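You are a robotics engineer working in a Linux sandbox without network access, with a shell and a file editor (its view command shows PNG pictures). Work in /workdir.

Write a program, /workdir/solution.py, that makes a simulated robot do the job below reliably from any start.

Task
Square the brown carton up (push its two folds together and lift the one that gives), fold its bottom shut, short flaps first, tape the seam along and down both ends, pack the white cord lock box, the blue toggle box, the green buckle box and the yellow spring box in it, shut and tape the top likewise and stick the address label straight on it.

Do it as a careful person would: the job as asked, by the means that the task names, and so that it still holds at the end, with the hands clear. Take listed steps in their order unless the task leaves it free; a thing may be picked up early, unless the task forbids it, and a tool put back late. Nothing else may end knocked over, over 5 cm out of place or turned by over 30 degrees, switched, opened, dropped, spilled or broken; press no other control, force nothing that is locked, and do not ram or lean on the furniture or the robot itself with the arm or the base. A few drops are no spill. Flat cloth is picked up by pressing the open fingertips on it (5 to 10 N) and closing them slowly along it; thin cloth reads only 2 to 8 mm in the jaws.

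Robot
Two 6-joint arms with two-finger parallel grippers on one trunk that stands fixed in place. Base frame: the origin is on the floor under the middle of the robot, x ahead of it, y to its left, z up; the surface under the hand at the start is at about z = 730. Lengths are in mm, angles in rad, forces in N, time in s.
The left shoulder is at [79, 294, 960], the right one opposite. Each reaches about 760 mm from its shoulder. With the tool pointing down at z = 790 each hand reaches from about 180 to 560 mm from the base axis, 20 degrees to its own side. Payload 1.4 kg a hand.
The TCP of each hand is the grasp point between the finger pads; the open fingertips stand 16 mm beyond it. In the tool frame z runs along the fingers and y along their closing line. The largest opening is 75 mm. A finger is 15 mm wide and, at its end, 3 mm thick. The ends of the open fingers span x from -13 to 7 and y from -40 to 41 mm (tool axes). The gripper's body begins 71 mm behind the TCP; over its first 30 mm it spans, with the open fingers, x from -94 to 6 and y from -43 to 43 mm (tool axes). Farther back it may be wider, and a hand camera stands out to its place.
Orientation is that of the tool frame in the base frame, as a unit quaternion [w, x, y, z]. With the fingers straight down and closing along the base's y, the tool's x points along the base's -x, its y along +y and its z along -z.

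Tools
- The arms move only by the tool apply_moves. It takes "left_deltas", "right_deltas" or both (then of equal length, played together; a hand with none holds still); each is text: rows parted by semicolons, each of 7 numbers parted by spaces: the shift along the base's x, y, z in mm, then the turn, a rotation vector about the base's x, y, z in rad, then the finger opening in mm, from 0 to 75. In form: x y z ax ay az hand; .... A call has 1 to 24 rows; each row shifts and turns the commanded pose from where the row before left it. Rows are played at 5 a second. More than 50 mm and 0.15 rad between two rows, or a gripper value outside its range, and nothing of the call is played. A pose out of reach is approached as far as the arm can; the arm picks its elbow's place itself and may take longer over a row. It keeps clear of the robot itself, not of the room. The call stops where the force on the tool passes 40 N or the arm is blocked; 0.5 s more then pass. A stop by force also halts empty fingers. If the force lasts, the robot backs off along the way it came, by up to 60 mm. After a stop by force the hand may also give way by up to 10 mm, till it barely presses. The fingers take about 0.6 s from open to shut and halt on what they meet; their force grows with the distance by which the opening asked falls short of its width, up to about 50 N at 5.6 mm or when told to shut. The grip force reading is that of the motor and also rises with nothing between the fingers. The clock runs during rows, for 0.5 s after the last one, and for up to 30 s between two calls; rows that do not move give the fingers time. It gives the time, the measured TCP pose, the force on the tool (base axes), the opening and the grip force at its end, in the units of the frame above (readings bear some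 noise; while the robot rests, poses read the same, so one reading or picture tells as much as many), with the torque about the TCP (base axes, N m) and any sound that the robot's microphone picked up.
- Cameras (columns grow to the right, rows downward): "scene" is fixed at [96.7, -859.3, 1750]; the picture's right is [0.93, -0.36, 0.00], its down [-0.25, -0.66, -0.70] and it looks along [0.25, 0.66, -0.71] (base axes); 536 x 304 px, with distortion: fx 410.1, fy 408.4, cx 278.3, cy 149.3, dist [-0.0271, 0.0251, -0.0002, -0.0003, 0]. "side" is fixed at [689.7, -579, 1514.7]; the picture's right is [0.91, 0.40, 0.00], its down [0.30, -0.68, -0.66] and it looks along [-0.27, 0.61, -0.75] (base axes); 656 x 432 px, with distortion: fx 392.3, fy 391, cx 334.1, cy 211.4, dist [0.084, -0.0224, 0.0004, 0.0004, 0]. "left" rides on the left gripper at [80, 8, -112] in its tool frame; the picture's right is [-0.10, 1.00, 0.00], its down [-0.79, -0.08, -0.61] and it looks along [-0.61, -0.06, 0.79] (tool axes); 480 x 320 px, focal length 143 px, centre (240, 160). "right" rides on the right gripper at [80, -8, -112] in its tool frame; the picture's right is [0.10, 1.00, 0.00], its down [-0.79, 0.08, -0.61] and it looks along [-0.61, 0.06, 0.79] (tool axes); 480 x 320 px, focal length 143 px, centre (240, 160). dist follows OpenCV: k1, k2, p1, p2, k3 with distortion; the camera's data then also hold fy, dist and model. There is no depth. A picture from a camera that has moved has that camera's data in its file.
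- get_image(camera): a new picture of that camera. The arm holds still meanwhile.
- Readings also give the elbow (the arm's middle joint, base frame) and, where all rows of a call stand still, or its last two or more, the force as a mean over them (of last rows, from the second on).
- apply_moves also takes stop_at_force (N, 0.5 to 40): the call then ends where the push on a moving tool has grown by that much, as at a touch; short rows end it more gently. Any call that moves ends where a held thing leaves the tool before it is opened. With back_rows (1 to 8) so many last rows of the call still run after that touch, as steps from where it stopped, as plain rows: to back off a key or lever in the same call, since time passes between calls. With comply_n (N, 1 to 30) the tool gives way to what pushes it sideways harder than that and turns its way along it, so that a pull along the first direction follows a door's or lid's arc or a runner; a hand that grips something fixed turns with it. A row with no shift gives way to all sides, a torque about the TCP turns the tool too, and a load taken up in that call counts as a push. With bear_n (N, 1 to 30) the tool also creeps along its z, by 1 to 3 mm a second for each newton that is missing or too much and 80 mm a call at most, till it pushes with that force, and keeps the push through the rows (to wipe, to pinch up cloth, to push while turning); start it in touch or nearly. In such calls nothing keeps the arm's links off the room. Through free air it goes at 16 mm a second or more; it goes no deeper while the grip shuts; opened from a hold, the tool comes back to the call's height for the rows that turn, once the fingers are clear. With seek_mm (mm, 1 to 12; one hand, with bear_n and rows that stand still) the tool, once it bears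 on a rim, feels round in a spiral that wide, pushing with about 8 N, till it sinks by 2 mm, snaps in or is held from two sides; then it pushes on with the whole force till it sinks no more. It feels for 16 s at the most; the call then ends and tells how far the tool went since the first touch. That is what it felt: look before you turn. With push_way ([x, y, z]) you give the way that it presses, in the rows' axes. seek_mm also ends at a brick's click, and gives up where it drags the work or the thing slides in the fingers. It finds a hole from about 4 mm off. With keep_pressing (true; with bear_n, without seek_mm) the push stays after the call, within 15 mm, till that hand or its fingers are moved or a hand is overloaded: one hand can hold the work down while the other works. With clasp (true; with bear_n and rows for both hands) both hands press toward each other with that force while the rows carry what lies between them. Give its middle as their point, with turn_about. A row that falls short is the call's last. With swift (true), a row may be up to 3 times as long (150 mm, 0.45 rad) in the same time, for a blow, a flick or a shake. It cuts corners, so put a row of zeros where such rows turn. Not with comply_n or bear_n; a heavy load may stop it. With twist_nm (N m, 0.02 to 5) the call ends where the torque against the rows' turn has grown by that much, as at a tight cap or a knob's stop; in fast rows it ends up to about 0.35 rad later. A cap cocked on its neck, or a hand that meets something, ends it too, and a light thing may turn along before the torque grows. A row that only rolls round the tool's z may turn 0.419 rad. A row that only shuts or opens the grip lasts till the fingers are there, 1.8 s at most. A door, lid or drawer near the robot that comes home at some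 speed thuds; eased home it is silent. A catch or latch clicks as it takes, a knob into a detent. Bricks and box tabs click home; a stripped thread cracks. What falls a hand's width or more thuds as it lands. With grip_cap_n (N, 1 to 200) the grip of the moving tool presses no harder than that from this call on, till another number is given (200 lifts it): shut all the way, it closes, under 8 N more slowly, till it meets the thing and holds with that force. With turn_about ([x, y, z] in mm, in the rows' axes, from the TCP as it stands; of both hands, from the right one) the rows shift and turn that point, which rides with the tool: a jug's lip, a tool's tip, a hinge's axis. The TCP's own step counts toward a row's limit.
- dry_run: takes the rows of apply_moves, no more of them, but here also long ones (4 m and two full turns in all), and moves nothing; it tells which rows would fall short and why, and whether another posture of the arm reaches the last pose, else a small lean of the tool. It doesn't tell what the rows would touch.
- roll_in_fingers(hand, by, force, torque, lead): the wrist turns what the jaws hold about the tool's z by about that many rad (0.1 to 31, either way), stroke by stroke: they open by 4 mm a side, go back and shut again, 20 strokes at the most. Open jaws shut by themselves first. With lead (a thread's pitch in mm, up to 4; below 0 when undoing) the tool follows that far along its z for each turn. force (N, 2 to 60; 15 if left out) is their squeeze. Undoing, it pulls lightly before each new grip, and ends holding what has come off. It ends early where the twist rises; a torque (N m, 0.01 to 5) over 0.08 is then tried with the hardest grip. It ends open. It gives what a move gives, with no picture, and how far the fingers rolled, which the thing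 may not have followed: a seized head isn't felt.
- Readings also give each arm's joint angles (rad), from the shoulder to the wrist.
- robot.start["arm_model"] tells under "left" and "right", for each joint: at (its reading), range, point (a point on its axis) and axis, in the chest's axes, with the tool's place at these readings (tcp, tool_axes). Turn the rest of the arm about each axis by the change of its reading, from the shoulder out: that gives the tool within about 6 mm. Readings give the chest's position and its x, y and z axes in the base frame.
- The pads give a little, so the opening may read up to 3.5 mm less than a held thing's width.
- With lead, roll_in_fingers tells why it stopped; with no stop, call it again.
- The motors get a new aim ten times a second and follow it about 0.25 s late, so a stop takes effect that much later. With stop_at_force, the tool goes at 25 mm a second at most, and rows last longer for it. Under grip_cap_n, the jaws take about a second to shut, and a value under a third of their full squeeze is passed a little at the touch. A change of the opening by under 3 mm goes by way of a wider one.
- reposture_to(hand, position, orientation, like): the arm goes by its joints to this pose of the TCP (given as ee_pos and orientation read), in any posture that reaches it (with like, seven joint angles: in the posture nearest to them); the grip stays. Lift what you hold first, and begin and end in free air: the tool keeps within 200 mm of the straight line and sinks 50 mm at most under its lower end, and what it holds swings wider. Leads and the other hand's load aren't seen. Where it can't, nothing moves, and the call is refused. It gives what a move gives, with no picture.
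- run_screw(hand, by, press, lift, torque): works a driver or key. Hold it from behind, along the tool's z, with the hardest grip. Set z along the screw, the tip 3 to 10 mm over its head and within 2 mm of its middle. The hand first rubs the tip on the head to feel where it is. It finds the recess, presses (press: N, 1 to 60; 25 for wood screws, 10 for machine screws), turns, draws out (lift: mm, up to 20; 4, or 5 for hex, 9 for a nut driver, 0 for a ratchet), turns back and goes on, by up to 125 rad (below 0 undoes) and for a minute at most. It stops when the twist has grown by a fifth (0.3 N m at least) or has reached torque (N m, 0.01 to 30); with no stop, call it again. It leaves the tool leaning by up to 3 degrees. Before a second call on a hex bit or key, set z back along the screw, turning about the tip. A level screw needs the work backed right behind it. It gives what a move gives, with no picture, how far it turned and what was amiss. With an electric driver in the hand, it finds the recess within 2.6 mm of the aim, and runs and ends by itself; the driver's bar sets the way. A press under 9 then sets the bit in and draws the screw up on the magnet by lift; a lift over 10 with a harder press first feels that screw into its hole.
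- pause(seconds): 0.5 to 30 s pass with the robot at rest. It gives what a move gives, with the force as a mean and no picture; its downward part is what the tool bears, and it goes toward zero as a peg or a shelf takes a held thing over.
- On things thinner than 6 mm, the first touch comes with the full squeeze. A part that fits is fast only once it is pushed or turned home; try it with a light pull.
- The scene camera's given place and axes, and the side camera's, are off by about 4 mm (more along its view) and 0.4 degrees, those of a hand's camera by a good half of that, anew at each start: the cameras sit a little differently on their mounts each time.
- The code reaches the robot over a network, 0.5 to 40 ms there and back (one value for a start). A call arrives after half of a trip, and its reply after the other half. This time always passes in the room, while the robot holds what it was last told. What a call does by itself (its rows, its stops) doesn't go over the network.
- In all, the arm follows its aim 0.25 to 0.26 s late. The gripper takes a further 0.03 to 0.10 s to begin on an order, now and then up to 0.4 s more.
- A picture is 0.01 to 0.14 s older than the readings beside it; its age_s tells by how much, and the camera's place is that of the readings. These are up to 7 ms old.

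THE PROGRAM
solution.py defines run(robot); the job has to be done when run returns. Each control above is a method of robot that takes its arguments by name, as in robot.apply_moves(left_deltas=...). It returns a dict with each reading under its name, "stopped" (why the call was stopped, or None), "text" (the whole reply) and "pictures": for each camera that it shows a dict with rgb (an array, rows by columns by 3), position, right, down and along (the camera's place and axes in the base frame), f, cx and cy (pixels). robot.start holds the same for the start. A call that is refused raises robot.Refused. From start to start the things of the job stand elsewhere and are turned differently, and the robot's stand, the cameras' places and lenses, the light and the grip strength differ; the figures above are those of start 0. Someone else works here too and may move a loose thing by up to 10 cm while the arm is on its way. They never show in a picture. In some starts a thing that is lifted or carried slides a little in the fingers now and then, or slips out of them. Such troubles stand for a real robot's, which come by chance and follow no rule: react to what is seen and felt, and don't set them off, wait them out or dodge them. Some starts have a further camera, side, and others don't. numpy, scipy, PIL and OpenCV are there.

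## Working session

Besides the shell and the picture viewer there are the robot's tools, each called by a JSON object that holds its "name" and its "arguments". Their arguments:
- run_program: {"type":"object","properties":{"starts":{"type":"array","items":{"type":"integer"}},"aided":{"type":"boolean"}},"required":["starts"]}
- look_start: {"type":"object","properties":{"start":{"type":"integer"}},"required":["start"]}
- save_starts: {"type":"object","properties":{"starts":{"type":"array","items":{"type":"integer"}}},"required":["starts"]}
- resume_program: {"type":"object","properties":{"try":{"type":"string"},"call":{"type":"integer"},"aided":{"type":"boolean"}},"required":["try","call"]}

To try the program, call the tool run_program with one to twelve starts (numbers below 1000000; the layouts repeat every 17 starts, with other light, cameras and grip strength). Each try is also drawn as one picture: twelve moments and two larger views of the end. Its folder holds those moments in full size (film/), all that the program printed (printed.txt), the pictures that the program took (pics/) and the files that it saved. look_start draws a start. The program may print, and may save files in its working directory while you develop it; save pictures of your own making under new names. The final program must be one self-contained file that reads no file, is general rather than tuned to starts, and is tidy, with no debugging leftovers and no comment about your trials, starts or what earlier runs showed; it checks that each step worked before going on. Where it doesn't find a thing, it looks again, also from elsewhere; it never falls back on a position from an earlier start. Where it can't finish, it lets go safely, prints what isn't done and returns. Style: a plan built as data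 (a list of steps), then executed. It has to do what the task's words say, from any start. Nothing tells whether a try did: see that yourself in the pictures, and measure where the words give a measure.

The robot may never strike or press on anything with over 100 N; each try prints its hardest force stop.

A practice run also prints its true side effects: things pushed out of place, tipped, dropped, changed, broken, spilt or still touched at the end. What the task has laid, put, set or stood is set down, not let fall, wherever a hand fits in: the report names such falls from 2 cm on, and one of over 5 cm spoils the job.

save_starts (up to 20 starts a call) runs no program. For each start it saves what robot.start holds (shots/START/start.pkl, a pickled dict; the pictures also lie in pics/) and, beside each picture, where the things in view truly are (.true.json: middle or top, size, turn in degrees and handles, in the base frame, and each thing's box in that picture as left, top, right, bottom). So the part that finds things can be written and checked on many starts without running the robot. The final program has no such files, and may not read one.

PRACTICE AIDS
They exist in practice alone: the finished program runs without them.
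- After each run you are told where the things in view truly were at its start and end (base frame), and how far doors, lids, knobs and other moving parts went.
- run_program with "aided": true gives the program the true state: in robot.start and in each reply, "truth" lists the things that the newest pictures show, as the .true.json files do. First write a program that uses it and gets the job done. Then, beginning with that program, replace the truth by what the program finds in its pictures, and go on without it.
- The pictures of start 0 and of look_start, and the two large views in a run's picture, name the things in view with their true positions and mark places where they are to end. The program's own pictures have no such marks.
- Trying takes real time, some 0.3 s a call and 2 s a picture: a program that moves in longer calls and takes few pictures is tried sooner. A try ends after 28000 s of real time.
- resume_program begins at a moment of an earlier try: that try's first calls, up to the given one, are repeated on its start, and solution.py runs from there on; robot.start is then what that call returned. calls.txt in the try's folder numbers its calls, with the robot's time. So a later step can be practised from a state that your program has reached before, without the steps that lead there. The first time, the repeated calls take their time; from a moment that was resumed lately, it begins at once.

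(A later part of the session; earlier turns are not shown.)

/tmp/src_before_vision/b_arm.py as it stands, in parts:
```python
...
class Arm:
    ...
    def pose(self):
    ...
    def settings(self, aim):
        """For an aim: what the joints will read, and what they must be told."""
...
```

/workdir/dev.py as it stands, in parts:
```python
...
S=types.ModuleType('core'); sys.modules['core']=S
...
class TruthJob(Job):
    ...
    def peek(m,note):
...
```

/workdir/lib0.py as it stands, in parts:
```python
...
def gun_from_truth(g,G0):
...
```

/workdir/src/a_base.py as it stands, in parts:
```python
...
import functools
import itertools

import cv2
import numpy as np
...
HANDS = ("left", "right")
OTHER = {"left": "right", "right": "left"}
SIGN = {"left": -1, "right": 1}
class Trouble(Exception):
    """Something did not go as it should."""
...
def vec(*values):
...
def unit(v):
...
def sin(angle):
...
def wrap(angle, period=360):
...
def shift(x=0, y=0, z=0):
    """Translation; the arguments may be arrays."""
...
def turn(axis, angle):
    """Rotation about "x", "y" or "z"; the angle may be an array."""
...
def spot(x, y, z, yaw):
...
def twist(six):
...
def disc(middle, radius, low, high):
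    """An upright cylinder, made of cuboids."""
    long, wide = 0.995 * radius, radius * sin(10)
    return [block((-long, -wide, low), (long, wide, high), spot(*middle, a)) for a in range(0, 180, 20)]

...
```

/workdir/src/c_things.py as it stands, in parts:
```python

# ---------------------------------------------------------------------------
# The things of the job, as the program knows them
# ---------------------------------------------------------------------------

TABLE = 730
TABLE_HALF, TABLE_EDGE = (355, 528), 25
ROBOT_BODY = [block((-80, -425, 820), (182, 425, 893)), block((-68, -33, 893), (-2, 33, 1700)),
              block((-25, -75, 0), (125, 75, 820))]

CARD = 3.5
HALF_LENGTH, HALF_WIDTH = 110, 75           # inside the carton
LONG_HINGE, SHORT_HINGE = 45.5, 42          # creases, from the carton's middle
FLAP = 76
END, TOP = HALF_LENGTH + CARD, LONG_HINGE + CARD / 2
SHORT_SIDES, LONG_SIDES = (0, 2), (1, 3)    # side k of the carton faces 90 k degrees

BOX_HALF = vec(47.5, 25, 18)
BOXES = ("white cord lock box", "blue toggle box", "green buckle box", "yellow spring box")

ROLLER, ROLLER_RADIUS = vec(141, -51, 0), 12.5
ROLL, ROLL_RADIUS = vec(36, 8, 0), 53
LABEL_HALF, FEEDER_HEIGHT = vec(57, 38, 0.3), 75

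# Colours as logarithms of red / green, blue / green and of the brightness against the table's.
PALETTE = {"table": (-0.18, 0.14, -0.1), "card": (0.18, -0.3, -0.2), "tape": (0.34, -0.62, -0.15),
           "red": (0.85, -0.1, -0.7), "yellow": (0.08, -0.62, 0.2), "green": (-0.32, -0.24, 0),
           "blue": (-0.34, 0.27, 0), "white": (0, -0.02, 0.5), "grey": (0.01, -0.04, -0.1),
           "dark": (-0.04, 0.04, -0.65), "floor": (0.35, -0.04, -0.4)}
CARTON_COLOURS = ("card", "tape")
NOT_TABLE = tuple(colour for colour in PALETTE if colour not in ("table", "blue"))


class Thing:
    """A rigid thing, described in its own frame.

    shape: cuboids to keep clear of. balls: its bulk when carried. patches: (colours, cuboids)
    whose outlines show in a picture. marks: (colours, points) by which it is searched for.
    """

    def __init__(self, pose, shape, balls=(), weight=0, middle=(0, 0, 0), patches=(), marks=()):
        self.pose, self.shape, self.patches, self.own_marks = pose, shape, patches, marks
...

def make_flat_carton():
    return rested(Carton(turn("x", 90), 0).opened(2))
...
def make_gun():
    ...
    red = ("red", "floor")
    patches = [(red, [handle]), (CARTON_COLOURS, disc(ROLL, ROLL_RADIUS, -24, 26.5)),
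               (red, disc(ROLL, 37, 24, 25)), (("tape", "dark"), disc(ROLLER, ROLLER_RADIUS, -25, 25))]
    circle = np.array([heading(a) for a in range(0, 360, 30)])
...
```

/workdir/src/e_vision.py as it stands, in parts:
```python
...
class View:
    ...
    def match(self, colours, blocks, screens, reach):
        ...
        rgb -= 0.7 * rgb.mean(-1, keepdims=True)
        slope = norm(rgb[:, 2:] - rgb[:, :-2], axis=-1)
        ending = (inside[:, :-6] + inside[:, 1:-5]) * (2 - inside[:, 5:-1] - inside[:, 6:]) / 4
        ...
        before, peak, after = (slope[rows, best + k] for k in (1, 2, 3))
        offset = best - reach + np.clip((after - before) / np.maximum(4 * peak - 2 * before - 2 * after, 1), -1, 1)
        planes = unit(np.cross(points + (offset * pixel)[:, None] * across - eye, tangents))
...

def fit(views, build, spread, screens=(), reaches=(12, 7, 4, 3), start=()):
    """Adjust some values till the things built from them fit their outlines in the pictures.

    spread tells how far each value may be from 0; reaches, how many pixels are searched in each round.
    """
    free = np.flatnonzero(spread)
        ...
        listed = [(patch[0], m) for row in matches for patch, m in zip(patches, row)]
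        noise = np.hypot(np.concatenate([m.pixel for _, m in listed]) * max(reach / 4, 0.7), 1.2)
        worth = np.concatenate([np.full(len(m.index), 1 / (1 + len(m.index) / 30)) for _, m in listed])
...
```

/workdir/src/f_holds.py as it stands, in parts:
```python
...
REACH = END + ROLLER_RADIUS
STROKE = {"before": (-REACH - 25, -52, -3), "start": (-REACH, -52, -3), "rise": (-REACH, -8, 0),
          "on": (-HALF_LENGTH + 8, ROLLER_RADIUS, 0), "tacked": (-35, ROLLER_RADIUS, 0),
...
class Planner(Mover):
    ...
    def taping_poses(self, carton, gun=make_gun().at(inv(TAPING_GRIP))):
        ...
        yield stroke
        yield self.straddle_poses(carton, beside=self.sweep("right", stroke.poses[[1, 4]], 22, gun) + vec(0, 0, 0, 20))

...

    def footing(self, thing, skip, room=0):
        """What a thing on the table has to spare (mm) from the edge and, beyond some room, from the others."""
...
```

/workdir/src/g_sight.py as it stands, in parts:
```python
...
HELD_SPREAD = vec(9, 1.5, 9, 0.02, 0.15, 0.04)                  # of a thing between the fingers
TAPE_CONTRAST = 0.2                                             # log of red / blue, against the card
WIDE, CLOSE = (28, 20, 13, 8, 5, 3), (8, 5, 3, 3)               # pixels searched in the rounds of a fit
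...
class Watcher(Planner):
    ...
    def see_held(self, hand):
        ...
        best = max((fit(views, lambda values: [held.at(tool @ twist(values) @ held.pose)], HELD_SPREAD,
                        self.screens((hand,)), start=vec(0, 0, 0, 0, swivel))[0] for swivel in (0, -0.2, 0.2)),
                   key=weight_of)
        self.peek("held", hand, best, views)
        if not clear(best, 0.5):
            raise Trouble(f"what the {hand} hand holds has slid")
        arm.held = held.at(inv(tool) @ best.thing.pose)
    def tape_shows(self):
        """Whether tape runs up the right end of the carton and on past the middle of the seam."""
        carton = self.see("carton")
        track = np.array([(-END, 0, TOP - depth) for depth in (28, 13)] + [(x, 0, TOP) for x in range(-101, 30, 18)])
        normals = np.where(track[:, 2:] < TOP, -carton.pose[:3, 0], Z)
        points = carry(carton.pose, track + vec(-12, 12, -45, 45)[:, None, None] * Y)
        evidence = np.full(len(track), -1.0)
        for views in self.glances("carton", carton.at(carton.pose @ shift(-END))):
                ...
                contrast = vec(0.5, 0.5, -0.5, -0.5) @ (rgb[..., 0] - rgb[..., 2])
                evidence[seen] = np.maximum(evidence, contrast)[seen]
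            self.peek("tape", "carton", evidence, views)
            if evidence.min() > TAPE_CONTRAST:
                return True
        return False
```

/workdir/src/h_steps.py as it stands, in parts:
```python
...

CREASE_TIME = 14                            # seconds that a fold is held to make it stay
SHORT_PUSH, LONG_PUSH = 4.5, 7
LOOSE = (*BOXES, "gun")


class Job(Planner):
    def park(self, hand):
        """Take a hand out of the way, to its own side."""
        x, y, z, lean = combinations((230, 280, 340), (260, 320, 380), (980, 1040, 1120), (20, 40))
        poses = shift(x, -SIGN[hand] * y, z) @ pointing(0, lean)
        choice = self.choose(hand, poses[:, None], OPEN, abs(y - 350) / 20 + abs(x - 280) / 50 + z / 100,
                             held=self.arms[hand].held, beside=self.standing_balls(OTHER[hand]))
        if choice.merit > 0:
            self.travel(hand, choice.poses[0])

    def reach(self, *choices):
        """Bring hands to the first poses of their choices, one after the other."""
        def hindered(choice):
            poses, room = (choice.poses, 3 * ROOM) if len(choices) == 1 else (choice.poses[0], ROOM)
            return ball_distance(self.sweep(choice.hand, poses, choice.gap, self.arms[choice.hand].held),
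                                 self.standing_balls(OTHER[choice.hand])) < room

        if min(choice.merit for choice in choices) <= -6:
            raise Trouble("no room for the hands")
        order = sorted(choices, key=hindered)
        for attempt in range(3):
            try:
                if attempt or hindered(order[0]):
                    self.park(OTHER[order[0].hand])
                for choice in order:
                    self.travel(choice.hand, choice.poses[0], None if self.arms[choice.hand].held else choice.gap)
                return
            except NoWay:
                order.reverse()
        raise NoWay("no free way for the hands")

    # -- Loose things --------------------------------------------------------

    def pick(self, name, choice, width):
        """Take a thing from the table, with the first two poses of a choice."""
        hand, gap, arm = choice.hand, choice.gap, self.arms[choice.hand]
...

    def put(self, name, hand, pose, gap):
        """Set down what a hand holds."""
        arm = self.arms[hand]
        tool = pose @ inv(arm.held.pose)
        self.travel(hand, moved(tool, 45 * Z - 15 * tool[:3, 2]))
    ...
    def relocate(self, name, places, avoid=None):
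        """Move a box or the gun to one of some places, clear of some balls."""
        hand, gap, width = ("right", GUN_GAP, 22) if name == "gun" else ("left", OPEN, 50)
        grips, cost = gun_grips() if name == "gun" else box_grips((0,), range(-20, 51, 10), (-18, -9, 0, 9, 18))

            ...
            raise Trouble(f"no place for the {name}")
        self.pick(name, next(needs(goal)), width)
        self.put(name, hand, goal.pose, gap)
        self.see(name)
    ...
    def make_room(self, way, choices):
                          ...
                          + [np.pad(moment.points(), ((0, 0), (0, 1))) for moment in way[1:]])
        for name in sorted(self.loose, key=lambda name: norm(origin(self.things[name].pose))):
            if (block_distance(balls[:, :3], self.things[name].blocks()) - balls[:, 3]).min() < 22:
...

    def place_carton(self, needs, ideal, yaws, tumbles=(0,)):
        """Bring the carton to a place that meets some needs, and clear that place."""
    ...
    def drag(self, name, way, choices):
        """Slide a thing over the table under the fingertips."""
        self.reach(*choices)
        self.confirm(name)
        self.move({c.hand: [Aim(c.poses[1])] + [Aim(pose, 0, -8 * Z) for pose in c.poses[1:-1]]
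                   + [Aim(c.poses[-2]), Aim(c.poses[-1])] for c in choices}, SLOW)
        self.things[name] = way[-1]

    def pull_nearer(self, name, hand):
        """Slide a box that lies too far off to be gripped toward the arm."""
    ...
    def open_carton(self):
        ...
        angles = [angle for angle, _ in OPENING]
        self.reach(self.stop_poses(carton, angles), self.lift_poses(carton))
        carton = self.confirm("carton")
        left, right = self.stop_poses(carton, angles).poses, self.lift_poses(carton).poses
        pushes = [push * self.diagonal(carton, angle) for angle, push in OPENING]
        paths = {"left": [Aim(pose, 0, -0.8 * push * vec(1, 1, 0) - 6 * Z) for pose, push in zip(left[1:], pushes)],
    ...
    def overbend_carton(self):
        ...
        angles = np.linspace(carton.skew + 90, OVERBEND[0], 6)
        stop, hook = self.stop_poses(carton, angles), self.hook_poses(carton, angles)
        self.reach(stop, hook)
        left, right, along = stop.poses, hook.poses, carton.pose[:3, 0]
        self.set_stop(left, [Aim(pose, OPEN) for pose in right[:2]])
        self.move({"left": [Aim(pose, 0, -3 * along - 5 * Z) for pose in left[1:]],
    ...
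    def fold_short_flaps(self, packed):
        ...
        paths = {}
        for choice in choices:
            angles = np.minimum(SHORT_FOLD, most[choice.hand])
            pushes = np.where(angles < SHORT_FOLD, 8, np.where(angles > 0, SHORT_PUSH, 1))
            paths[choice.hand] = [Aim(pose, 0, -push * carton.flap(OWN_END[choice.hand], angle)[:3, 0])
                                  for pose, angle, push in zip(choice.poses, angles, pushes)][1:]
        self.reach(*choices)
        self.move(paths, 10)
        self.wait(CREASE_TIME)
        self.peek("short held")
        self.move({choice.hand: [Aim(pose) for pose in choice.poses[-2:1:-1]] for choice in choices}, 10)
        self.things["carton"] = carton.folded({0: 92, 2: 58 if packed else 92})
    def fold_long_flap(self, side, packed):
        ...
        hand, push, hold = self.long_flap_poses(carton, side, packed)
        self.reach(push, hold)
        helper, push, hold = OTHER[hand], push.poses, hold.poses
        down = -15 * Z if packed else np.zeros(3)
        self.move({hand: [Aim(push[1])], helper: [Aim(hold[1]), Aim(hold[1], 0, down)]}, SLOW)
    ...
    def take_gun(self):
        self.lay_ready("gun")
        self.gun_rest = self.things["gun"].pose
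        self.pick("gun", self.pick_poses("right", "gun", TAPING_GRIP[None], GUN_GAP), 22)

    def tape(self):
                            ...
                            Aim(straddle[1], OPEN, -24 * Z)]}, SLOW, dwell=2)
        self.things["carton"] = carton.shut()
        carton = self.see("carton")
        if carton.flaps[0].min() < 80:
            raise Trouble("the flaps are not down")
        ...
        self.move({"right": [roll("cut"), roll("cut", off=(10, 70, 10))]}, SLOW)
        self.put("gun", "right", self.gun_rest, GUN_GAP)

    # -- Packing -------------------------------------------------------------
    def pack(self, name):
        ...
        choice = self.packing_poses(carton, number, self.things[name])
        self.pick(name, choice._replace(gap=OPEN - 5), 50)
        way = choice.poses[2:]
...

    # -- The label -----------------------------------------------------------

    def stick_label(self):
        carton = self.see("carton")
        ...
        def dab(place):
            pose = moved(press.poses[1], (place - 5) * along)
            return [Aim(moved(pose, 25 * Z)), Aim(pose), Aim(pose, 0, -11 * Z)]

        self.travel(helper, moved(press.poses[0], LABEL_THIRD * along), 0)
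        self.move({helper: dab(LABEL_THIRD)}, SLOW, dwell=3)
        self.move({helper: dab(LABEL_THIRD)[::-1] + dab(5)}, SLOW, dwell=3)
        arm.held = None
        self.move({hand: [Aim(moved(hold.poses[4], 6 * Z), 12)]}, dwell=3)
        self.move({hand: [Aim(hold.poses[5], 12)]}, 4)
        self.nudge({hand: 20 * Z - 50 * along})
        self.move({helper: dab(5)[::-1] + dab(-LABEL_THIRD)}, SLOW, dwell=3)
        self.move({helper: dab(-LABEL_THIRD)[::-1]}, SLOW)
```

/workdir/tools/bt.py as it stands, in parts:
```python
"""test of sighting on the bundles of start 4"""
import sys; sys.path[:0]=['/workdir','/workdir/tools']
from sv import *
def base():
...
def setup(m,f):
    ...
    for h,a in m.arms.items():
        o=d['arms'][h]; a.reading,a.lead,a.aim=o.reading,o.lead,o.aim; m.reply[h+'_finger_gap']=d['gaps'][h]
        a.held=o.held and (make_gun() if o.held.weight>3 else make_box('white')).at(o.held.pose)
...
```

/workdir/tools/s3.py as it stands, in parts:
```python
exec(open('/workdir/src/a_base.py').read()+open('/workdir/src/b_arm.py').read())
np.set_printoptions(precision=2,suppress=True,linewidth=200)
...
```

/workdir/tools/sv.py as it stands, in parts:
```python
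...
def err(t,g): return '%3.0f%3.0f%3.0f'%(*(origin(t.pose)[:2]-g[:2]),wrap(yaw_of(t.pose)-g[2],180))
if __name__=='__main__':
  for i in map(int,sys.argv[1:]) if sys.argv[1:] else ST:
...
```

View /workdir/v/m.png

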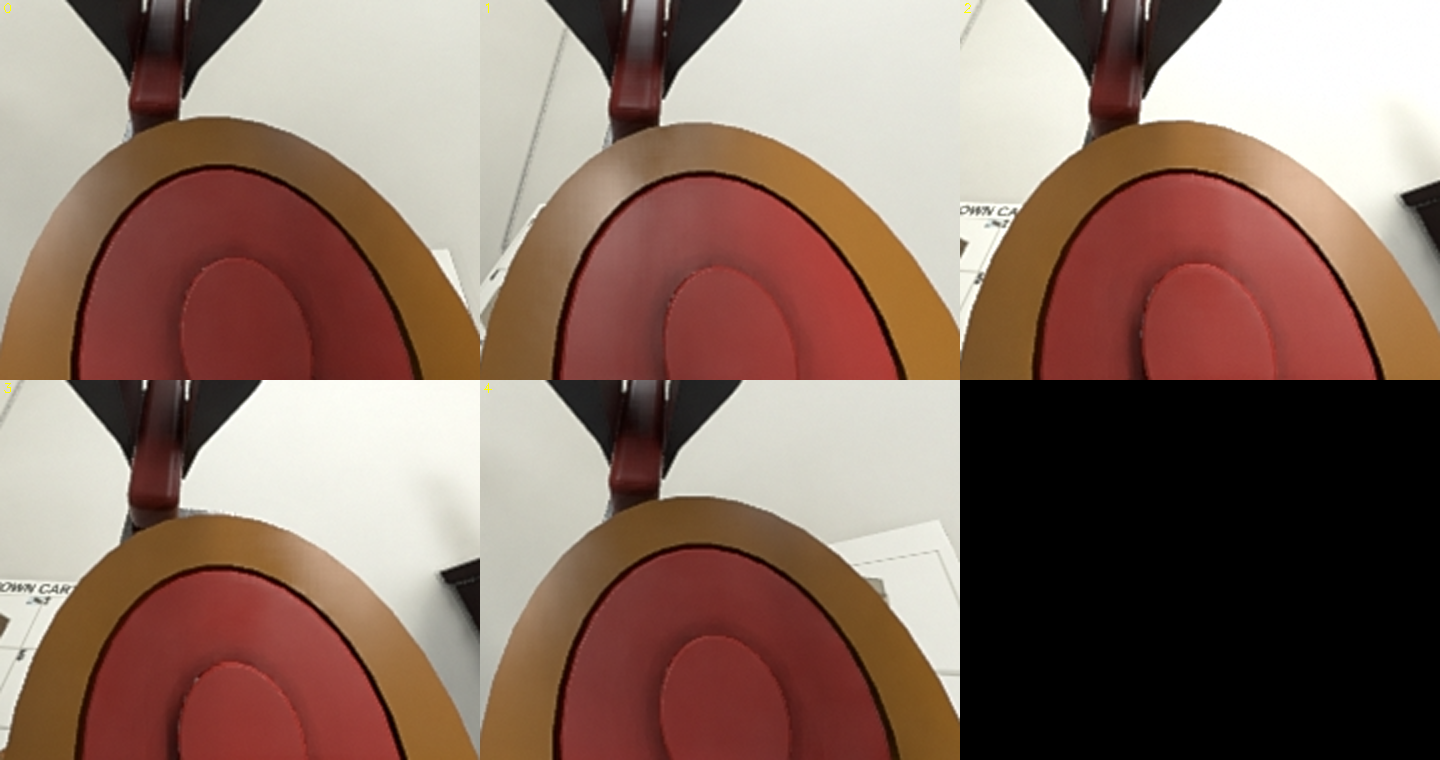

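```bash
cd /workdir && python - <<'E'
import sys; sys.path.insert(0,'/workdir/tools')
from ed import *
between('e_vision.py','''        slope = norm(rgb[:, 2:]''','''        offset = best - reach''','''        change, overall = rgb[:, 2:] - rgb[:, :-2], unit(rgb[:, 6:] - rgb[:, :-6])
        slopes = [(change[:, k:k - 4] * overall).sum(-1) for k in (1, 2, 3)]
        ending = (inside[:, :-6] + inside[:, 1:-5]) * (2 - inside[:, 5:-1] - inside[:, 6:]) / 4
        score = ending * slopes[1] / (1 + (steps[3:-3] / reach) ** 2)
        rows, best = np.arange(len(index)), score.argmax(1)
        before, peak, after = (slope[rows, best] for slope in slopes)
''')
edit('e_vision.py',("reaches=(12, 7, 4, 3), start=()):","reaches=(12, 7, 4, 3), start=(), slack=1.2):"),("0.7), 1.2)","0.7), slack)"),
("searched in each round.\n","searched in each round;\n    slack, how far (mm) an outline may be off for other reasons than the picture's grain.\n"))
edit('a_base.py',("0.995 * radius, radius * sin(10)","radius, radius * sin(7.5)"),("range(0, 180, 20)","range(0, 180, 15)"))
E
cat > /tmp/t6.py <<'E'
import sys; sys.path[:0]=['/workdir','/workdir/tools']
from bt import *
m=base(); D=[]
def gun(v): return Thing(np.eye(4),[],patches=[(("red","floor"),[block((-154, -28, -15), (-26, -9, 15))]),(CARTON_COLOURS,disc(ROLL,v[0],-24,v[1])),(("red","floor"),disc(ROLL,v[2],v[3]-1,v[3]))])
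for f in ('068/236','073/568','074/559','075/560','075/695'):
    d,T,c,V=setup(m,glob.glob('runs/%s*/b%s.pkl'%tuple(f.split('/')))[0]); v=V[1]
    a=m.arms['right']; cc,R=lib0.gun_from_truth(T['red tape gun'],(a.pose()@a.held.pose)[:3,:3]); G=shift(*cc); G[:3,:3]=R; H=TAPING_GRIP@inv(a.pose())@m.gauge@G
    H=twist(np.r_[origin(H),rotation_vector(H)*vec(0,1,1)]); D.append((v,a.pose(),point_of(H,*ROLLER)-ROLLER))
print(np.array([d[2] for d in D]).T)
for dims in [(r,24,h,24) for r in (53,54,55) for h in (37.5,38,38.5)]:
    g=gun(dims); o=[]
    for v,tool,tr in D:
        s=fit([v],lambda x:[g.at(tool@twist(x)@inv(TAPING_GRIP))],HELD_SPREAD,slack=.3)[0]; o.append(np.r_[point_of(TAPING_GRIP@inv(tool)@s.thing.pose,*ROLLER)-ROLLER-tr,s.found,s.missed])
    o=np.array(o); print(dims,o.mean(0),o.std(0)[:3],o[:,2])
E
python /tmp/t6.py
```

```text
[[  1.5   3.8   0.6   2.    0.4]
 [ -0.5   3.1   2.4   1.1  -1.6]
 [ -4.1  -3.9  -1.9 -14.3  -4.5]]
(53, 24, 37.5, 24) [ 0.2  0.4  1.9 34.4  3.2] [1.4 1.2 2.1] [ 2.3  2.7 -0.9  5.1  0.3]
(53, 24, 38, 24) [ 0.1  0.5 -0.8 34.   3.8] [1.3 1.1 2. ] [-1.5  1.1 -3.4  1.8 -2.1]
(53, 24, 38.5, 24) [ 0.3  0.4 -1.8 33.4  4.2] [1.4 1.  2.3] [-3.4  0.2 -3.9  1.7 -3.4]
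(54, 24, 37.5, 24) [ 0.7  1.   5.8 33.   3. ] [1.1 1.3 1.3] [6.5 7.9 3.9 5.4 5.2]
(54, 24, 38, 24) [ 0.7  1.2  2.  33.4  3.2] [1.2 1.2 1.3] [ 2.3  3.2 -0.1  3.4  1.2]
(54, 24, 38.5, 24) [ 0.2  1.1 -3.  34.6  3.6] [1.3 1.1 1.9] [-2.4 -1.9 -5.8 -0.6 -4.4]
(55, 24, 37.5, 24) [ 0.6  1.7  5.1 31.4  4.8] [1.3 0.8 2.4] [4.5 5.5 7.6 7.1 1. ]
(55, 24, 38, 24) [ 0.8  1.9  4.6 33.2  3.2] [1.1 1.1 1.6] [5.4 7.4 4.1 3.1 3.1]
(55, 24, 38.5, 24) [ 1.   1.9  1.6 33.2  3. ] [1.1 1.3 1.2] [ 2.   3.3 -0.   0.7  1.9]
```

```bash
cd /workdir && cp -r src /tmp/src_before_plan && python - <<'E'
import sys; sys.path.insert(0,'/workdir/tools')
from ed import *
edit('c_things.py',("vec(36, 8, 0), 53","vec(36, 8, 0), 54"),("ROLL_RADIUS, -24, 26.5)","ROLL_RADIUS, -24, 24)"),("disc(ROLL, 37, 24, 25)","disc(ROLL, 38.2, 23, 24)"))
edit('g_sight.py',("start=vec(0, 0, 0, 0, swivel))[0] for swivel in (0, -0.2, 0.2)),\n                   key=weight_of)","start=vec(0, 0, 0, 0, swivel), slack=0.3)[0]\n                    for swivel in (0, -0.2, 0.2)), key=weight_of)"),
('''        if not clear(best, 0.5):
            raise Trouble(f"what the {hand} hand holds has slid")''','''        if best.missed > best.found + 5:
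            raise Trouble(f"the {held.name} has slid in the fingers")'''),
("evidence = np.full(len(track), -1.0)","evidence = np.full(len(track), np.nan)"),("np.maximum(evidence, contrast)","np.fmax(evidence, contrast)"),
('''            if evidence.min() > TAPE_CONTRAST:
                return True
        return False''','''            if (evidence > TAPE_CONTRAST).all():
                break
        return (evidence > TAPE_CONTRAST).mean() > 0.5 and not (evidence < TAPE_CONTRAST).any()'''),("TAPE_CONTRAST = 0.2 ","TAPE_CONTRAST = 0.22"))
edit('f_holds.py',('''STROKE = {"before": (-REACH - 25, -52, -3), "start": (-REACH, -52, -3), "rise": (-REACH, -8, 0),''','''STROKE = {"over": (-REACH - 25, 25, -3), "before": (-REACH - 20, -52, -3),
          "start": (-REACH, -52, -3), "rise": (-REACH, -8, 0),'''),("stroke.poses[[1, 4]]","stroke.poses[[2, 5]]"),
('''    def footing(self''','''    def filling_poses(self, carton):
        """All that packing the carton and shutting it on the boxes takes."""
        for number in range(len(BOXES) - 1):
            yield self.packing_poses(carton, number)
        yield from self.folding_poses(carton, True)

    def turning_poses(self, carton, motion):
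        """A clasp that gives the carton a turn in its own frame."""
        for hand in HANDS:
            yield self.clasp_poses(hand, carton_way(carton, carton.at(carton.pose @ motion)))

    def footing(self'''))

between('h_steps.py','CREASE_TIME','    def park','''CREASE_TIME = 14                            # seconds that a fold is held to make it stay
SHORT_PUSH, LONG_PUSH = 4.5, 7
LOOSE = (*BOXES, "gun")

# The hand that takes a loose thing, its opening on the way there, and the thing's width.
Handling = collections.namedtuple("Handling", "hand gap width")
HANDLING = {"gun": Handling("right", GUN_GAP, 22), **dict.fromkeys(BOXES, Handling("left", OPEN - 3, 50))}

# Where the carton is worked on: the hand poses that must be possible there, the ideal
# place (x, y, yaw) and the yaws that are tried.
Station = collections.namedtuple("Station", "needs ideal yaws")
SQUARING = Station(Planner.squaring_poses, (420, -90, 90), range(60, 121, 10))
FOLDING = Station(functools.partial(Planner.folding_poses, packed=False), (410, -50, 100), range(70, 131, 15))
TAPING = Station(Planner.taping_poses, (440, 0, 105), range(90, 136, 15))
HALF_TURNED = Station(functools.partial(Planner.turning_poses, motion=turn("z", -95)), (460, 0, 45), (40, 45, 52))
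TURNED = Station(Planner.taping_poses, (450, 0, -50), (-42, -50, -58))
TUMBLING = Station(functools.partial(Planner.turning_poses, motion=turn("x", 90)), (425, -20, 90), (80, 90, 100))
FILLING = Station(Planner.filling_poses, (410, 60, 90), range(75, 121, 15))
CLOSING = FILLING._replace(needs=functools.partial(Planner.folding_poses, packed=True))
LABELLING = Station(Planner.label_poses, (450, 0, 90), range(60, 131, 10))


class Job(Watcher):
    def get_ready(self):
        """Find all things, and the place where the carton is likely to be packed."""
        self.survey()
        self.gun_home = self.things["gun"]
        carton = Carton(np.eye(4), 0)
        carton.flaps[1] = 90
        with self.cleared():
            self.packing_place = self.best_place(self.free_places("carton", carton, *FILLING[1:]), self.filling_poses)
        if not self.packing_place:
            raise Trouble("no place to pack the carton")

    @contextlib.contextmanager
    def cleared(self):
        """Plan as if the loose things were out of the way."""
        self.ignored = LOOSE
        yield
        self.ignored = ()

    def loose(self):
        """The loose things that are on the table, the nearest first."""
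        return sorted(set(LOOSE) & set(self.things), key=lambda name: norm(origin(self.things[name].pose)))

''')
between('h_steps.py','    # -- Loose things','    def put(','''    def approach(self, name, *choices):
        """Bring hands to a thing. Gives their poses, adjusted to what is seen from there."""
        before = self.things[name].pose
        self.reach(*choices)
        after = self.confirm(name).pose
        distance, angle = apart(before, after)
        if distance > 12 or angle > 7:
            raise Trouble(f"the {name} has moved")
        return [after @ inv(before) @ choice.poses for choice in choices]

    def stand_clear(self):
        for hand in HANDS:
            with contextlib.suppress(NoWay):
                self.park(hand)

    def recover(self):
        """After a mishap: leave off pushing, back away and set down what is held."""
        self.ignored, self.unknown = (), []
        self.move({hand: [Aim(arm.pose(), arm.aim.gap)] for hand, arm in self.arms.items()}, SLOW, dwell=3)
        carrying = {hand: arm for hand, arm in self.arms.items() if arm.held and arm.held.name in LOOSE}
        for hand, arm in carrying.items():
            if self.opening(hand) < HANDLING[arm.held.name].width / 2:
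                self.things[arm.held.name], arm.held = fallen(arm.held.at(arm.pose() @ arm.held.pose)), None
        self.nudge({hand: 25 * Z - 25 * arm.aim.pose[:3, 2] for hand, arm in self.arms.items()}, SLOW)
        for hand, arm in carrying.items():
            if arm.held:
                self.put(hand, arm.held.rest)
        self.stand_clear()

    # -- Loose things --------------------------------------------------------

    def pick(self, name, choice):
        """Take a thing from the table, with the first two poses of a choice."""
        hand, gap, width = HANDLING[name]
        arm, grip = self.arms[hand], self.approach(name, choice._replace(gap=gap))[0][1]
        self.move({hand: [Aim(grip @ shift(z=-40), gap)]}, 10, dwell=1)
        self.settle(hand)
        self.move({hand: [Aim(grip, gap)]}, 10, dwell=1)
        self.grip(hand, 0)
        if abs(self.opening(hand) - width) > 6:
            self.grip(hand, gap)
            raise Trouble(f"the fingers missed the {name}")
        thing = self.things.pop(name)
        arm.held = thing.at(inv(grip) @ thing.pose, name=name, rest=thing.pose)
        self.nudge({hand: 45 * Z - 25 * arm.aim.pose[:3, 2]}, 10)

''')
edit('h_steps.py',('''    def put(self, name, hand, pose, gap):
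        """Set down what a hand holds."""
        arm = self.arms[hand]
''','''    def put(self, hand, pose):
        """Set down what a hand holds."""
        arm = self.arms[hand]
        name, gap = arm.held.name, HANDLING[arm.held.name].gap
'''),('''        hand, gap, width = ("right", GUN_GAP, 22) if name == "gun" else ("left", OPEN, 50)
''','''        hand, gap, _ = HANDLING[name]
'''),('''        self.pick(name, next(needs(goal)), width)
        self.put(name, hand, goal.pose, gap)''','''        self.pick(name, next(needs(goal)))
        self.put(hand, goal.pose)'''),('''sorted(self.loose, key=lambda name: norm(origin(self.things[name].pose))):''','self.loose():'))
between('h_steps.py','    def place_carton','    def pull_nearer','''    def suits(self, station, carton, least):
        """Whether the carton can be worked on where it is."""
        return (min(station.yaws) - 12 < yaw_of(carton.pose) < max(station.yaws) + 12
                and self.footing(carton, ("carton",)) > -8
                and all(choice.merit > least for choice in station.needs(self, carton)))

    def place_carton(self, station):
        """See to it that the carton is at a station."""
        for least in (AMPLE / 2, 1, 0, -3):
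            if self.suits(station, self.see("carton"), least):
                return
            self.move_carton(station)
        raise Trouble("the carton does not get to its place")

    def move_carton(self, station, tumble=0):
        """Clear a place for a station and move the carton there, or as far toward it as one hold allows."""
        carton = self.see("carton")
        for name in self.loose():
            with contextlib.suppress(Trouble):
                self.confirm(name)
        flat = carton.skew < -80
        way_to = functools.partial(sliding_way if flat else carton_way, carton)

        def holds(way):
            for hand in HANDS:
                yield (self.drag_poses(hand, "carton", way, -SIGN[hand] * 130, 9) if flat
                       else self.clasp_poses(hand, way))

        def search(station, tumble, least):
            def needs(place):
                yield from station.needs(self, place.tidied())
                way = way_to(place)
                if min(self.footing(moment, ("carton",)) for moment in way[2:-1]) > -12:
                    yield from holds(way)
                else:
                    yield Choice(-100, None, None, None)

            places = self.free_places("carton", carton.at(carton.pose @ turn("x", tumble)), *station[1:],
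                                      room=14 if tumble else 4)
            goal = self.best_place(places, needs, least)
            return goal and (way_to(goal), list(needs(goal)))

        found = search(station, tumble, AMPLE / 2)
        if not found:
            yaw = (yaw_of(carton.pose) + station.ideal[2]) / 2
            halfway = Station(lambda *_: (), (*station.ideal[:2], yaw), (yaw - 12, yaw, yaw + 12))
            with self.cleared():
                found = search(station, tumble, 0) or search(TUMBLING if tumble else halfway, 0, 0)
            if not found:
                raise Trouble("no place to work on the carton")
            self.make_room(*found)
        (self.drag if flat else self.clasp)("carton", found[0], list(holds(found[0])))

    def tumble(self, station, end):
        """Give the carton a quarter turn about its length, toward having a given end up."""
        carton = self.see("carton")
        rises = carton.at(carton.pose @ turn("x", -90)).tidied().upper_end() == end
        self.move_carton(station, -90 if rises else 90)

    def drag(self, name, way, choices):
        """Slide a thing over the table under the fingertips."""
        paths = [[Aim(poses[1])] + [Aim(pose, 0, -8 * Z) for pose in poses[1:-1]] + [Aim(poses[-2]), Aim(poses[-1])]
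                 for poses in self.approach(name, *choices)]
        self.move({choice.hand: path for choice, path in zip(choices, paths)}, SLOW)
        self.things[name] = way[-1]

''')
edit('h_steps.py',('''        self.reach(*choices)
        carton = self.confirm(name)
        poses = {choice.hand: choice.poses for choice in choices}
''','''        carton, poses = way[0], dict(zip(HANDS, self.approach(name, *choices)))
'''),('''        self.reach(self.stop_poses(carton, angles), self.lift_poses(carton))
        carton = self.confirm("carton")
        left, right = self.stop_poses(carton, angles).poses, self.lift_poses(carton).poses
''','''        left, right = self.approach("carton", self.stop_poses(carton, angles), self.lift_poses(carton))
        carton = self.things["carton"]
'''),('''        stop, hook = self.stop_poses(carton, angles), self.hook_poses(carton, angles)
        self.reach(stop, hook)
        left, right, along = stop.poses, hook.poses, carton.pose[:3, 0]
''','''        left, right = self.approach("carton", self.stop_poses(carton, angles), self.hook_poses(carton, angles))
        along = carton.pose[:3, 0]
'''),('''        for choice in choices:
            angles = np.minimum(SHORT_FOLD, most[choice.hand])''','''        poses = dict(zip(HANDS, self.approach("carton", *choices)))
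        for hand in HANDS:
            angles = np.minimum(SHORT_FOLD, most[hand])'''),('''            paths[choice.hand] = [Aim(pose, 0, -push * carton.flap(OWN_END[choice.hand], angle)[:3, 0])
                                  for pose, angle, push in zip(choice.poses, angles, pushes)][1:]
        self.reach(*choices)
''','''            paths[hand] = [Aim(pose, 0, -push * carton.flap(OWN_END[hand], angle)[:3, 0])
                           for pose, angle, push in zip(poses[hand], angles, pushes)][1:]
'''),('''{choice.hand: [Aim(pose) for pose in choice.poses[-2:1:-1]] for choice in choices}''','''{hand: [Aim(pose) for pose in poses[hand][-2:1:-1]] for hand in HANDS}'''),
('''        self.reach(push, hold)
        helper, push, hold = OTHER[hand], push.poses, hold.poses
''','''        helper, (push, hold) = OTHER[hand], self.approach("carton", push, hold)
'''),('''        self.gun_rest = self.things["gun"].pose
''',''),('GUN_GAP), 22)','GUN_GAP))'),('''        carton = self.see("carton")
        stroke, straddle = self.taping_poses(carton, right.held)
        self.reach(stroke, straddle)
        straddle = straddle.poses
''','''        carton = self.see("carton")
        self.take_gun()
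        straddle = self.approach("carton", *self.taping_poses(carton, right.held))[1]
'''),('''        self.things["carton"] = carton.shut()
        carton = self.see("carton")
''','''        self.things["carton"] = self.things["carton"].shut()
        carton = self.confirm("carton")
'''),('''        self.put("gun", "right", self.gun_rest, GUN_GAP)
''','''        self.put("right", right.held.rest)
        if self.tape_shows():
            self.things["carton"].taped[0, OWN_END["right"]] = True
'''))
between('h_steps.py','''        self.pick(name, choice._replace(gap=OPEN - 5), 50)''','''    # -- The label''','''        self.pick(name, choice)
        arm = self.arms["left"]
        way = choice.poses[2:] @ arm.held.pose
        self.travel("left", choice.poses[2])
        self.see_held("left")
        distance, angle = apart(way[0] @ inv(arm.held.pose), choice.poses[2])
        if distance > 14 or angle > 12:
            raise Trouble(f"the {name} has slid in the fingers")
        way, = self.approach("carton", choice._replace(poses=way @ inv(arm.held.pose)))
        self.move({"left": [Aim(pose) for pose in way]}, 10, dwell=1)
        self.peek("in")
        if norm(self.lag("left")) > 14:
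            self.move({"left": [Aim(pose) for pose in way[::-1]]}, 10)
            raise Trouble(f"the {name} does not go in")
        box, arm.held = arm.held.at(way[-1] @ arm.held.pose), None
        self.packed.append(name)
        self.things["carton"].weight += 0.8
        self.grip("left", BOX_GAP)
        self.move({"left": [Aim(pose, BOX_GAP) for pose in way[-2::-1]]})
        self.peek("packed", name, self.track(name, box, self.views_of(box)), self.views_of(box))

''')
between('h_steps.py','''    def stick_label''','''        def dab''','''    def take_label(self, hold):
        hand, arm = hold.hand, self.arms[hold.hand]
        poses, = self.approach("label", hold._replace(gap=LABEL_GAP))
        self.move({hand: [Aim(pose, LABEL_GAP) for pose in poses[:2]]}, SLOW, dwell=1)
        self.settle(hand)
        self.grip(hand, 0)
        label = self.things.pop("label")
        arm.held = label.at(inv(poses[1]) @ label.pose, name="label")
        self.move({hand: [Aim(poses[2])]}, 5)

    def stick_label(self):
        carton = self.see("carton")
        if "label" in self.things:
            self.see("label")
            self.label_hold = self.label_poses(carton), carton.pose
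            self.take_label(self.label_hold[0][0])
        (hold, press), planned = self.label_hold
        hand, helper, arm = hold.hand, press.hand, self.arms[hold.hand]
        over, on, off = self.approach("carton", hold._replace(poses=carton.pose @ inv(planned) @ hold.poses[3:]))[0]
        self.move({hand: [Aim(on), Aim(on, 0, -1.5 * Z)]}, 6)
        label, pressing = arm.held.at(on @ arm.held.pose), on @ inv(hold.poses[4]) @ press.poses
        along = label.pose[:3, 0]

''')
edit('h_steps.py',("moved(press.poses[1], (place","moved(pressing[1], (place"),('''moved(press.poses[0], LABEL_THIRD * along), 0)
''','''moved(pressing[0], LABEL_THIRD * along), 0)
        self.peek("laid", "label", self.track("label", label, self.views_of(label)), self.views_of(label))
'''),("moved(hold.poses[4], 6 * Z), 12)","moved(on, 6 * Z), 12)"),("Aim(hold.poses[5], 12)","Aim(off, 12)"),('''        self.move({helper: dab(-LABEL_THIRD)[::-1]}, SLOW)
''','''        self.move({helper: dab(-LABEL_THIRD)[::-1]}, SLOW)
        self.things["stuck label"] = label.at(moved(label.pose, -2.5 * Z))

    def return_gun(self):
        """Lay the gun where it was found, or as near to that as can be."""
        home = self.gun_home.pose
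        if apart(self.see("gun").pose, home)[0] > 20:
            yaws = yaw_of(home) + vec(-20, 0, 20)
            self.relocate("gun", self.free_places("gun", self.things["gun"], (*origin(home)[:2], yaws[1]), yaws))

    # -- Checks --------------------------------------------------------------

    def is_handy(self, name):
        return self.handy(name, self.see(name))

    def is_open(self, angle):
        return self.see("carton").skew + 90 > angle

    def stands(self, *ends):
        return self.see("carton").upper_end() in ends

    def is_folded(self, *sides):
        return self.see("carton").flaps[0, sides].min() > 35

    def has_strips(self, count):
        return self.things["carton"].taped[0].sum() >= count

    def is_turned(self):
        return self.see("carton").taped[0, OWN_END["left"]]

    def is_packed(self, name):
        return name in self.packed

    def is_labelled(self):
        if "stuck label" not in self.things:
            return False
        place = inv(self.see("carton").pose) @ self.see("stuck label").pose
        return abs(wrap(yaw_of(place), 180)) < 6 and (abs(origin(place)[:2]) < (50, 40)).all()
'''))
open('/workdir/src/i_plan.py','w').write('''

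# ---------------------------------------------------------------------------
# The plan
# ---------------------------------------------------------------------------

# A step brings the carton to its station, does its action and makes its check. If that
# goes wrong it is tried again, and so many steps before it as redo says are done anew.
Step = collections.namedtuple("Step", "what station action check redo", defaults=(None, 0))
call = operator.methodcaller
TRIES = 5


def shutting(end, station, packed):
    """The steps that fold an end of the carton shut and tape it."""
    return [
        Step(f"fold the short {end} flaps", station, call("fold_short_flaps", packed), call("is_folded", *SHORT_SIDES)),
        Step(f"fold the far {end} flap", station, call("fold_long_flap", FAR, packed), call("is_folded", FAR), redo=1),
        Step(f"fold the near {end} flap", station, call("fold_long_flap", NEAR, False), call("is_folded", NEAR)),
        Step(f"tape the {end} from one end", TAPING, call("tape"), call("has_strips", 1)),
        Step("turn the carton round", HALF_TURNED, call("move_carton", TURNED), call("is_turned")),
        Step(f"tape the {end} from the other end", TAPING, call("tape"), call("has_strips", 2)),
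    ]


PLAN = [
    Step("find the things", None, call("get_ready")),
    *[Step(f"lay the {box} within reach", None, call("lay_ready", box), call("is_handy", box)) for box in BOXES],
    Step("open the flat carton", SQUARING, call("open_carton"), call("is_open", 12)),
    Step("square the carton up", None, call("overbend_carton"), call("is_open", 82)),
    Step("stand the carton bottom up", None, call("tumble", FOLDING, "bottom"), call("stands", "bottom")),
    *shutting("bottom", FOLDING, packed=False),
    Step("lay the carton on its side", TUMBLING, call("tumble", TUMBLING, "top"), call("stands", None, "top")),
    Step("stand the carton top up", None, call("tumble", FILLING, "top"), call("stands", "top")),
    *[Step(f"pack the {box}", FILLING, call("pack", box), call("is_packed", box)) for box in BOXES],
    *shutting("top", CLOSING, packed=True),
    Step("stick the address label on", LABELLING, call("stick_label"), call("is_labelled")),
    Step("put the tape gun back", None, call("return_gun")),
    Step("take the hands away", None, call("stand_clear")),
]


def attempt(job, step):
    if step.station and not any(arm.held for arm in job.arms.values()):
        job.place_carton(step.station)
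    step.action(job)


def perform(job, number):
    """Do a step of the plan. Tells whether it worked."""
    step = PLAN[number]
    for tries in range(TRIES):
        try:
            if tries and step.check and step.check(job):
                return True
            for part in PLAN[number - step.redo * (tries % 2):number + 1]:
                attempt(job, part)
            if not step.check or step.check(job):
                return True
            print(f"{step.what}: not yet as it should be")
        except (Trouble, job.robot.Refused) as trouble:
            print(f"{step.what}: {trouble}")
            with contextlib.suppress(Trouble, job.robot.Refused):
                job.recover()
    return False


def run(robot):
    job = Job(robot)
    for number in range(len(PLAN)):
        if not perform(job, number):
            print("Not done:", "; ".join(step.what for step in PLAN[number:]))
            return
    print("The carton is packed, taped and labelled.")
''')
edit('a_base.py',("import itertools\n","import itertools\nimport operator\n"))
edit('c_things.py',('''def make_flat_carton''','''def fallen(thing):
    """The thing as it would lie on the table under where it is."""
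    return rested(thing.at(spot(*origin(thing.pose), yaw_of(thing.pose))))


def make_flat_carton'''))
E
cat > tools/fake.py <<'E'
"""dry test of the job's logic with an ideal robot and ideal sight: fake.py layouts..."""
import sys; sys.path[:0]=['/workdir','/workdir/tools']
import dev; from dev import *
from lay import start,truth
from sv import true,load,ST
def send(m,commands):
    for h,rows in commands.items():
        a=m.arms[h]; a.command=rows[-1][0]; a.reading=a.settings(a.aim)[0]; g=rows[-1][1]
        m.reply[h+'_finger_gap']=g or (50 if h=='left' else 22)*(not m.reply[h+'_finger_gap']<15)
    m.rows=getattr(m,'rows',0)+len(rows)+2.5
GUNS={3:(480,-380,0),8:(420,-380,0),11:(470,-340,0),14:(570,-340,0),16:(470,-370,0),15:(150,-560,-45)}
def layout(i):
    f='/tmp/lay%d.pk'%i
    if not os.path.exists(f):
        if i in ST: m,V=load(i); m.take_stock(V[:10]); m.take_stock(V)
        else:
            class R: start=start(i)
            m=Watcher(R); V=m.first_look(); m.take_stock(V)
        G=true(i); G.setdefault('gun',GUNS.get(i))
        for n,t in SMALL_THINGS.items():
            if n not in m.things: print('guess',i,n); g=G[n]; m.record(n,t.at(spot(g[0],g[1],t.pose[2,3],g[2] if n in('gun','label') else wrap(g[2],180))))
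        pickle.dump({n:t.pose for n,t in m.things.items()},open(f,'wb'))
    return pickle.load(open(f,'rb'))
P=lambda t:'%d,%d/%d'%(*origin(t.pose)[:2],yaw_of(t.pose))
class Fake(Job):
    send=send; anchor=wait=peek=see_held=track=views_of=lambda *a:0; tape_shows=lambda m:True
    def see(m,n): return m.things[n]
    confirm=see
    def survey(m):
        K={**SMALL_THINGS,'carton':make_flat_carton(),'table':make_table(),'stand':make_stand()}
        for n,p in m.lay.items():
            if n in K: m.record(n,K[n].at(p))
    def put(m,h,pose):
        t=m.arms[h].held
        if pose is not t.rest: print(' %s>%s'%(t.name[:3],P(t.at(pose))),end='')
        super().put(h,pose)
    def drag(m,n,way,c): print(' drag-%s>%s'%(n[:3],P(way[-1])),end=''); super().drag(n,way,c)
    def clasp(m,n,way,c): print(' >%s'%P(way[-1]),end=''); super().clasp(n,way,c)
    def reach(m,*c):
        if min(x.merit for x in c)<3: print(' (merit %.0f)'%min(x.merit for x in c),end='')
        super().reach(*c)
def make(i):
    class R: start=start(i); Refused=ZeroDivisionError
    m=Fake(R); m.lay=layout(i); return m
if __name__=='__main__':
    S.TRIES=2
    for i in map(int,sys.argv[1:]):
        m=make(i); t0=time.time(); print('LAYOUT',i,end=':')
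        for k in range(len(PLAN)):
            t1=time.time(); print('' if k%5 else ' [%d]'%k,end=''); r=m.robot; m.robot=None; m.views={}; pickle.dump(m,open('/tmp/f%d_%d.pk'%(i,k),'wb')); m.robot=r
            if not perform(m,k): print('FAILED',k); break
            if time.time()-t1>10: print(' {%d: %.0fs}'%(k,time.time()-t1),end='')
        print(' cpu %.0f sim %.0f'%(time.time()-t0,getattr(m,'rows',0)/5),flush=True)
E
export OMP_NUM_THREADS=1 OPENBLAS_NUM_THREADS=1; (timeout 570 python tools/fake.py 4 0 1 2 3 5 6 7 > /tmp/fa.txt 2>&1 & timeout 570 python tools/fake.py 8 9 10 11 12 13 14 15 16 > /tmp/fb.txt 2>&1; wait); cat /tmp/fa.txt /tmp/fb.txt
```

```text
LAYOUT 4: [0] gre>420,310/0 yel>330,220/40 [5] >410,-5/100 [10] >410,-50/100 >410,-49/99 >410,-50/100 >410,-50/100fold the near bottom flap: the carton does not get to its place
 >410,-50/100 >410,-50/100 >410,-50/100 >410,-50/100fold the near bottom flap: the carton does not get to its place
FAILED 10
 cpu 64 sim 268
LAYOUT 0: [0] whi>360,445/0 yel>360,309/40 [5] drag-car>390,-44/90 >410,-5/100 [10] gun>360,-479/75 >410,-50/99 >410,-50/100 >410,-49/99 >410,-50/100fold the near bottom flap: the carton does not get to its place
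 >410,-49/99 >410,-50/100 >410,-49/99 >410,-50/100fold the near bottom flap: the carton does not get to its place
FAILED 10
 cpu 70 sim 292
LAYOUT 1: [0] whi>450,310/0lay the blue toggle box within reach: no place for the blue toggle box
lay the blue toggle box within reach: no place for the blue toggle box
FAILED 2
 cpu 9 sim 42
LAYOUT 2: [0] (merit 2) whi>300,535/0 blu>180,535/0 [5] drag-gun>674,-11/47 (merit -147)open the flat carton: no room for the hands
 drag-gun>674,-11/47 (merit -147)open the flat carton: no room for the hands
FAILED 5
 cpu 22 sim 55
LAYOUT 3: [0] blu>450,400/0 yel>420,265/0 [5] drag-car>420,-89/90 >410,-5/100 [10] >410,-50/99 >410,-50/100 >410,-50/100 >410,-49/99fold the near bottom flap: the carton does not get to its place
 >410,-50/100 >410,-50/100 >410,-50/100 >410,-50/100fold the near bottom flap: the carton does not get to its place
FAILED 10
 cpu 64 sim 274
LAYOUT 5: [0] gre>420,400/0 yel>570,220/0 [5] gun>389,-480/14 drag-car>450,-135/90 >410,-50/85 [10] >410,-50/92 >410,-50/96 >440,-50/98 >440,-49/99fold the near bottom flap: the carton does not get to its place
 >440,-50/99 >440,-50/99 >440,-50/99 >440,-50/99fold the near bottom flap: the carton does not get to its place
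FAILED 10
 cpu 66 sim 312
LAYOUT 6: [0] whi>360,265/0 gre>480,310/0 drag-yel>593,350/14 yel>570,220/0 [5] drag-car>420,-89/89 >410,-5/100 [10] >410,-50/100 >410,-50/99 >410,-50/100 >410,-49/100fold the near bottom flap: the carton does not get to its place
 >410,-49/99 >410,-50/100 >410,-49/99 >410,-50/100fold the near bottom flap: the carton does not get to its place
FAILED 10
 cpu 70 sim 298
LAYOUT 7: [0] whi>540,265/-40 drag-gre>516,74/61lay the green buckle box within reach: no place for the green buckle box
 drag-gre>435,114/61lay the green buckle box within reach: no place for the green buckle box
FAILED 3
 cpu 15 sim 62
LAYOUT 8: [0] gre>480,264/0lay the yellow spring box within reach: no place for the yellow spring box
lay the yellow spring box within reach: no place for the yellow spring box
FAILED 4
 cpu 11 sim 37
LAYOUT 9: [0] whi>330,220/39 blu>300,355/-40 gre>510,265/0 [5] >410,-50/85 [10] >410,-50/92 >410,-50/96 >410,-50/98 >410,-50/99fold the near bottom flap: the carton does not get to its place
 >410,-50/99 >410,-50/99 >410,-49/99 >410,-50/99fold the near bottom flap: the carton does not get to its place
FAILED 10
 cpu 73 sim 279
LAYOUT 10: [0] (merit 2) whi>540,400/-40 drag-gre>633,163/-97lay the green buckle box within reach: no place for the green buckle box
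lay the green buckle box within reach: no place for the green buckle box
FAILED 3
 cpu 12 sim 50
LAYOUT 11: [0] whi>540,355/0 blu>540,265/0 [5] drag-car>420,-90/90 >410,-5/100 [10] >410,-50/100 >410,-50/100 >410,-50/100 >410,-50/100fold the near bottom flap: the carton does not get to its place
 >410,-50/99 >410,-50/100 >410,-49/99 >410,-50/100fold the near bottom flap: the carton does not get to its place
FAILED 10
 cpu 63 sim 279
LAYOUT 12: [0] blu>510,400/-39 gre>300,355/40 [5] drag-car>390,-90/80 >410,-50/85 [10] >410,-50/92 >410,-50/96 gun>299,-479/59 >410,-50/98 >410,-50/99fold the near bottom flap: the carton does not get to its place
 >410,-50/99 >410,-50/99 >410,-49/99 >410,-50/99fold the near bottom flap: the carton does not get to its place
FAILED 10
 cpu 73 sim 308
LAYOUT 13: [0] whi>299,264/40 blu>419,265/0 yel>540,310/-40 [5] drag-car>420,-90/89 >410,-5/100 [10] >410,-50/100 >410,-50/100 >410,-50/100 >410,-50/100fold the near bottom flap: the carton does not get to its place
 >410,-50/100 >410,-50/100 >410,-50/100 >410,-50/100fold the near bottom flap: the carton does not get to its place
FAILED 10
 cpu 78 sim 292
guess 14 yellow spring box
guess 14 label
LAYOUT 14: [0] whi>420,309/0 blu>509,265/40 yel>600,400/0 [5] drag-car>510,-89/89 >470,40/100 [10] >470,-49/100 >470,-50/100 >470,-50/99 >470,-50/100fold the near bottom flap: the carton does not get to its place
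 >470,-49/99 >470,-50/100 >470,-49/99 >470,-50/100fold the near bottom flap: the carton does not get to its place
FAILED 10
 cpu 71 sim 293
guess 15 gun
guess 15 label
LAYOUT 15: [0]lay the white cord lock box within reach: no place for the white cord lock box
lay the white cord lock box within reach: no place for the white cord lock box
FAILED 1
 cpu 10 sim 16
LAYOUT 16: [0] blu>510,265/40 gre>599,220/-39 [5] blu>630,-5/0 gun>390,-480/59 drag-car>420,-90/90 >410,-5/100 [10] >410,-50/100 >410,-50/100 >410,-50/100 >410,-50/100fold the near bottom flap: the carton does not get to its place
 >410,-50/99 >410,-50/100 >410,-49/99 >410,-50/100fold the near bottom flap: the carton does not get to its place
FAILED 10
 cpu 78 sim 328
```

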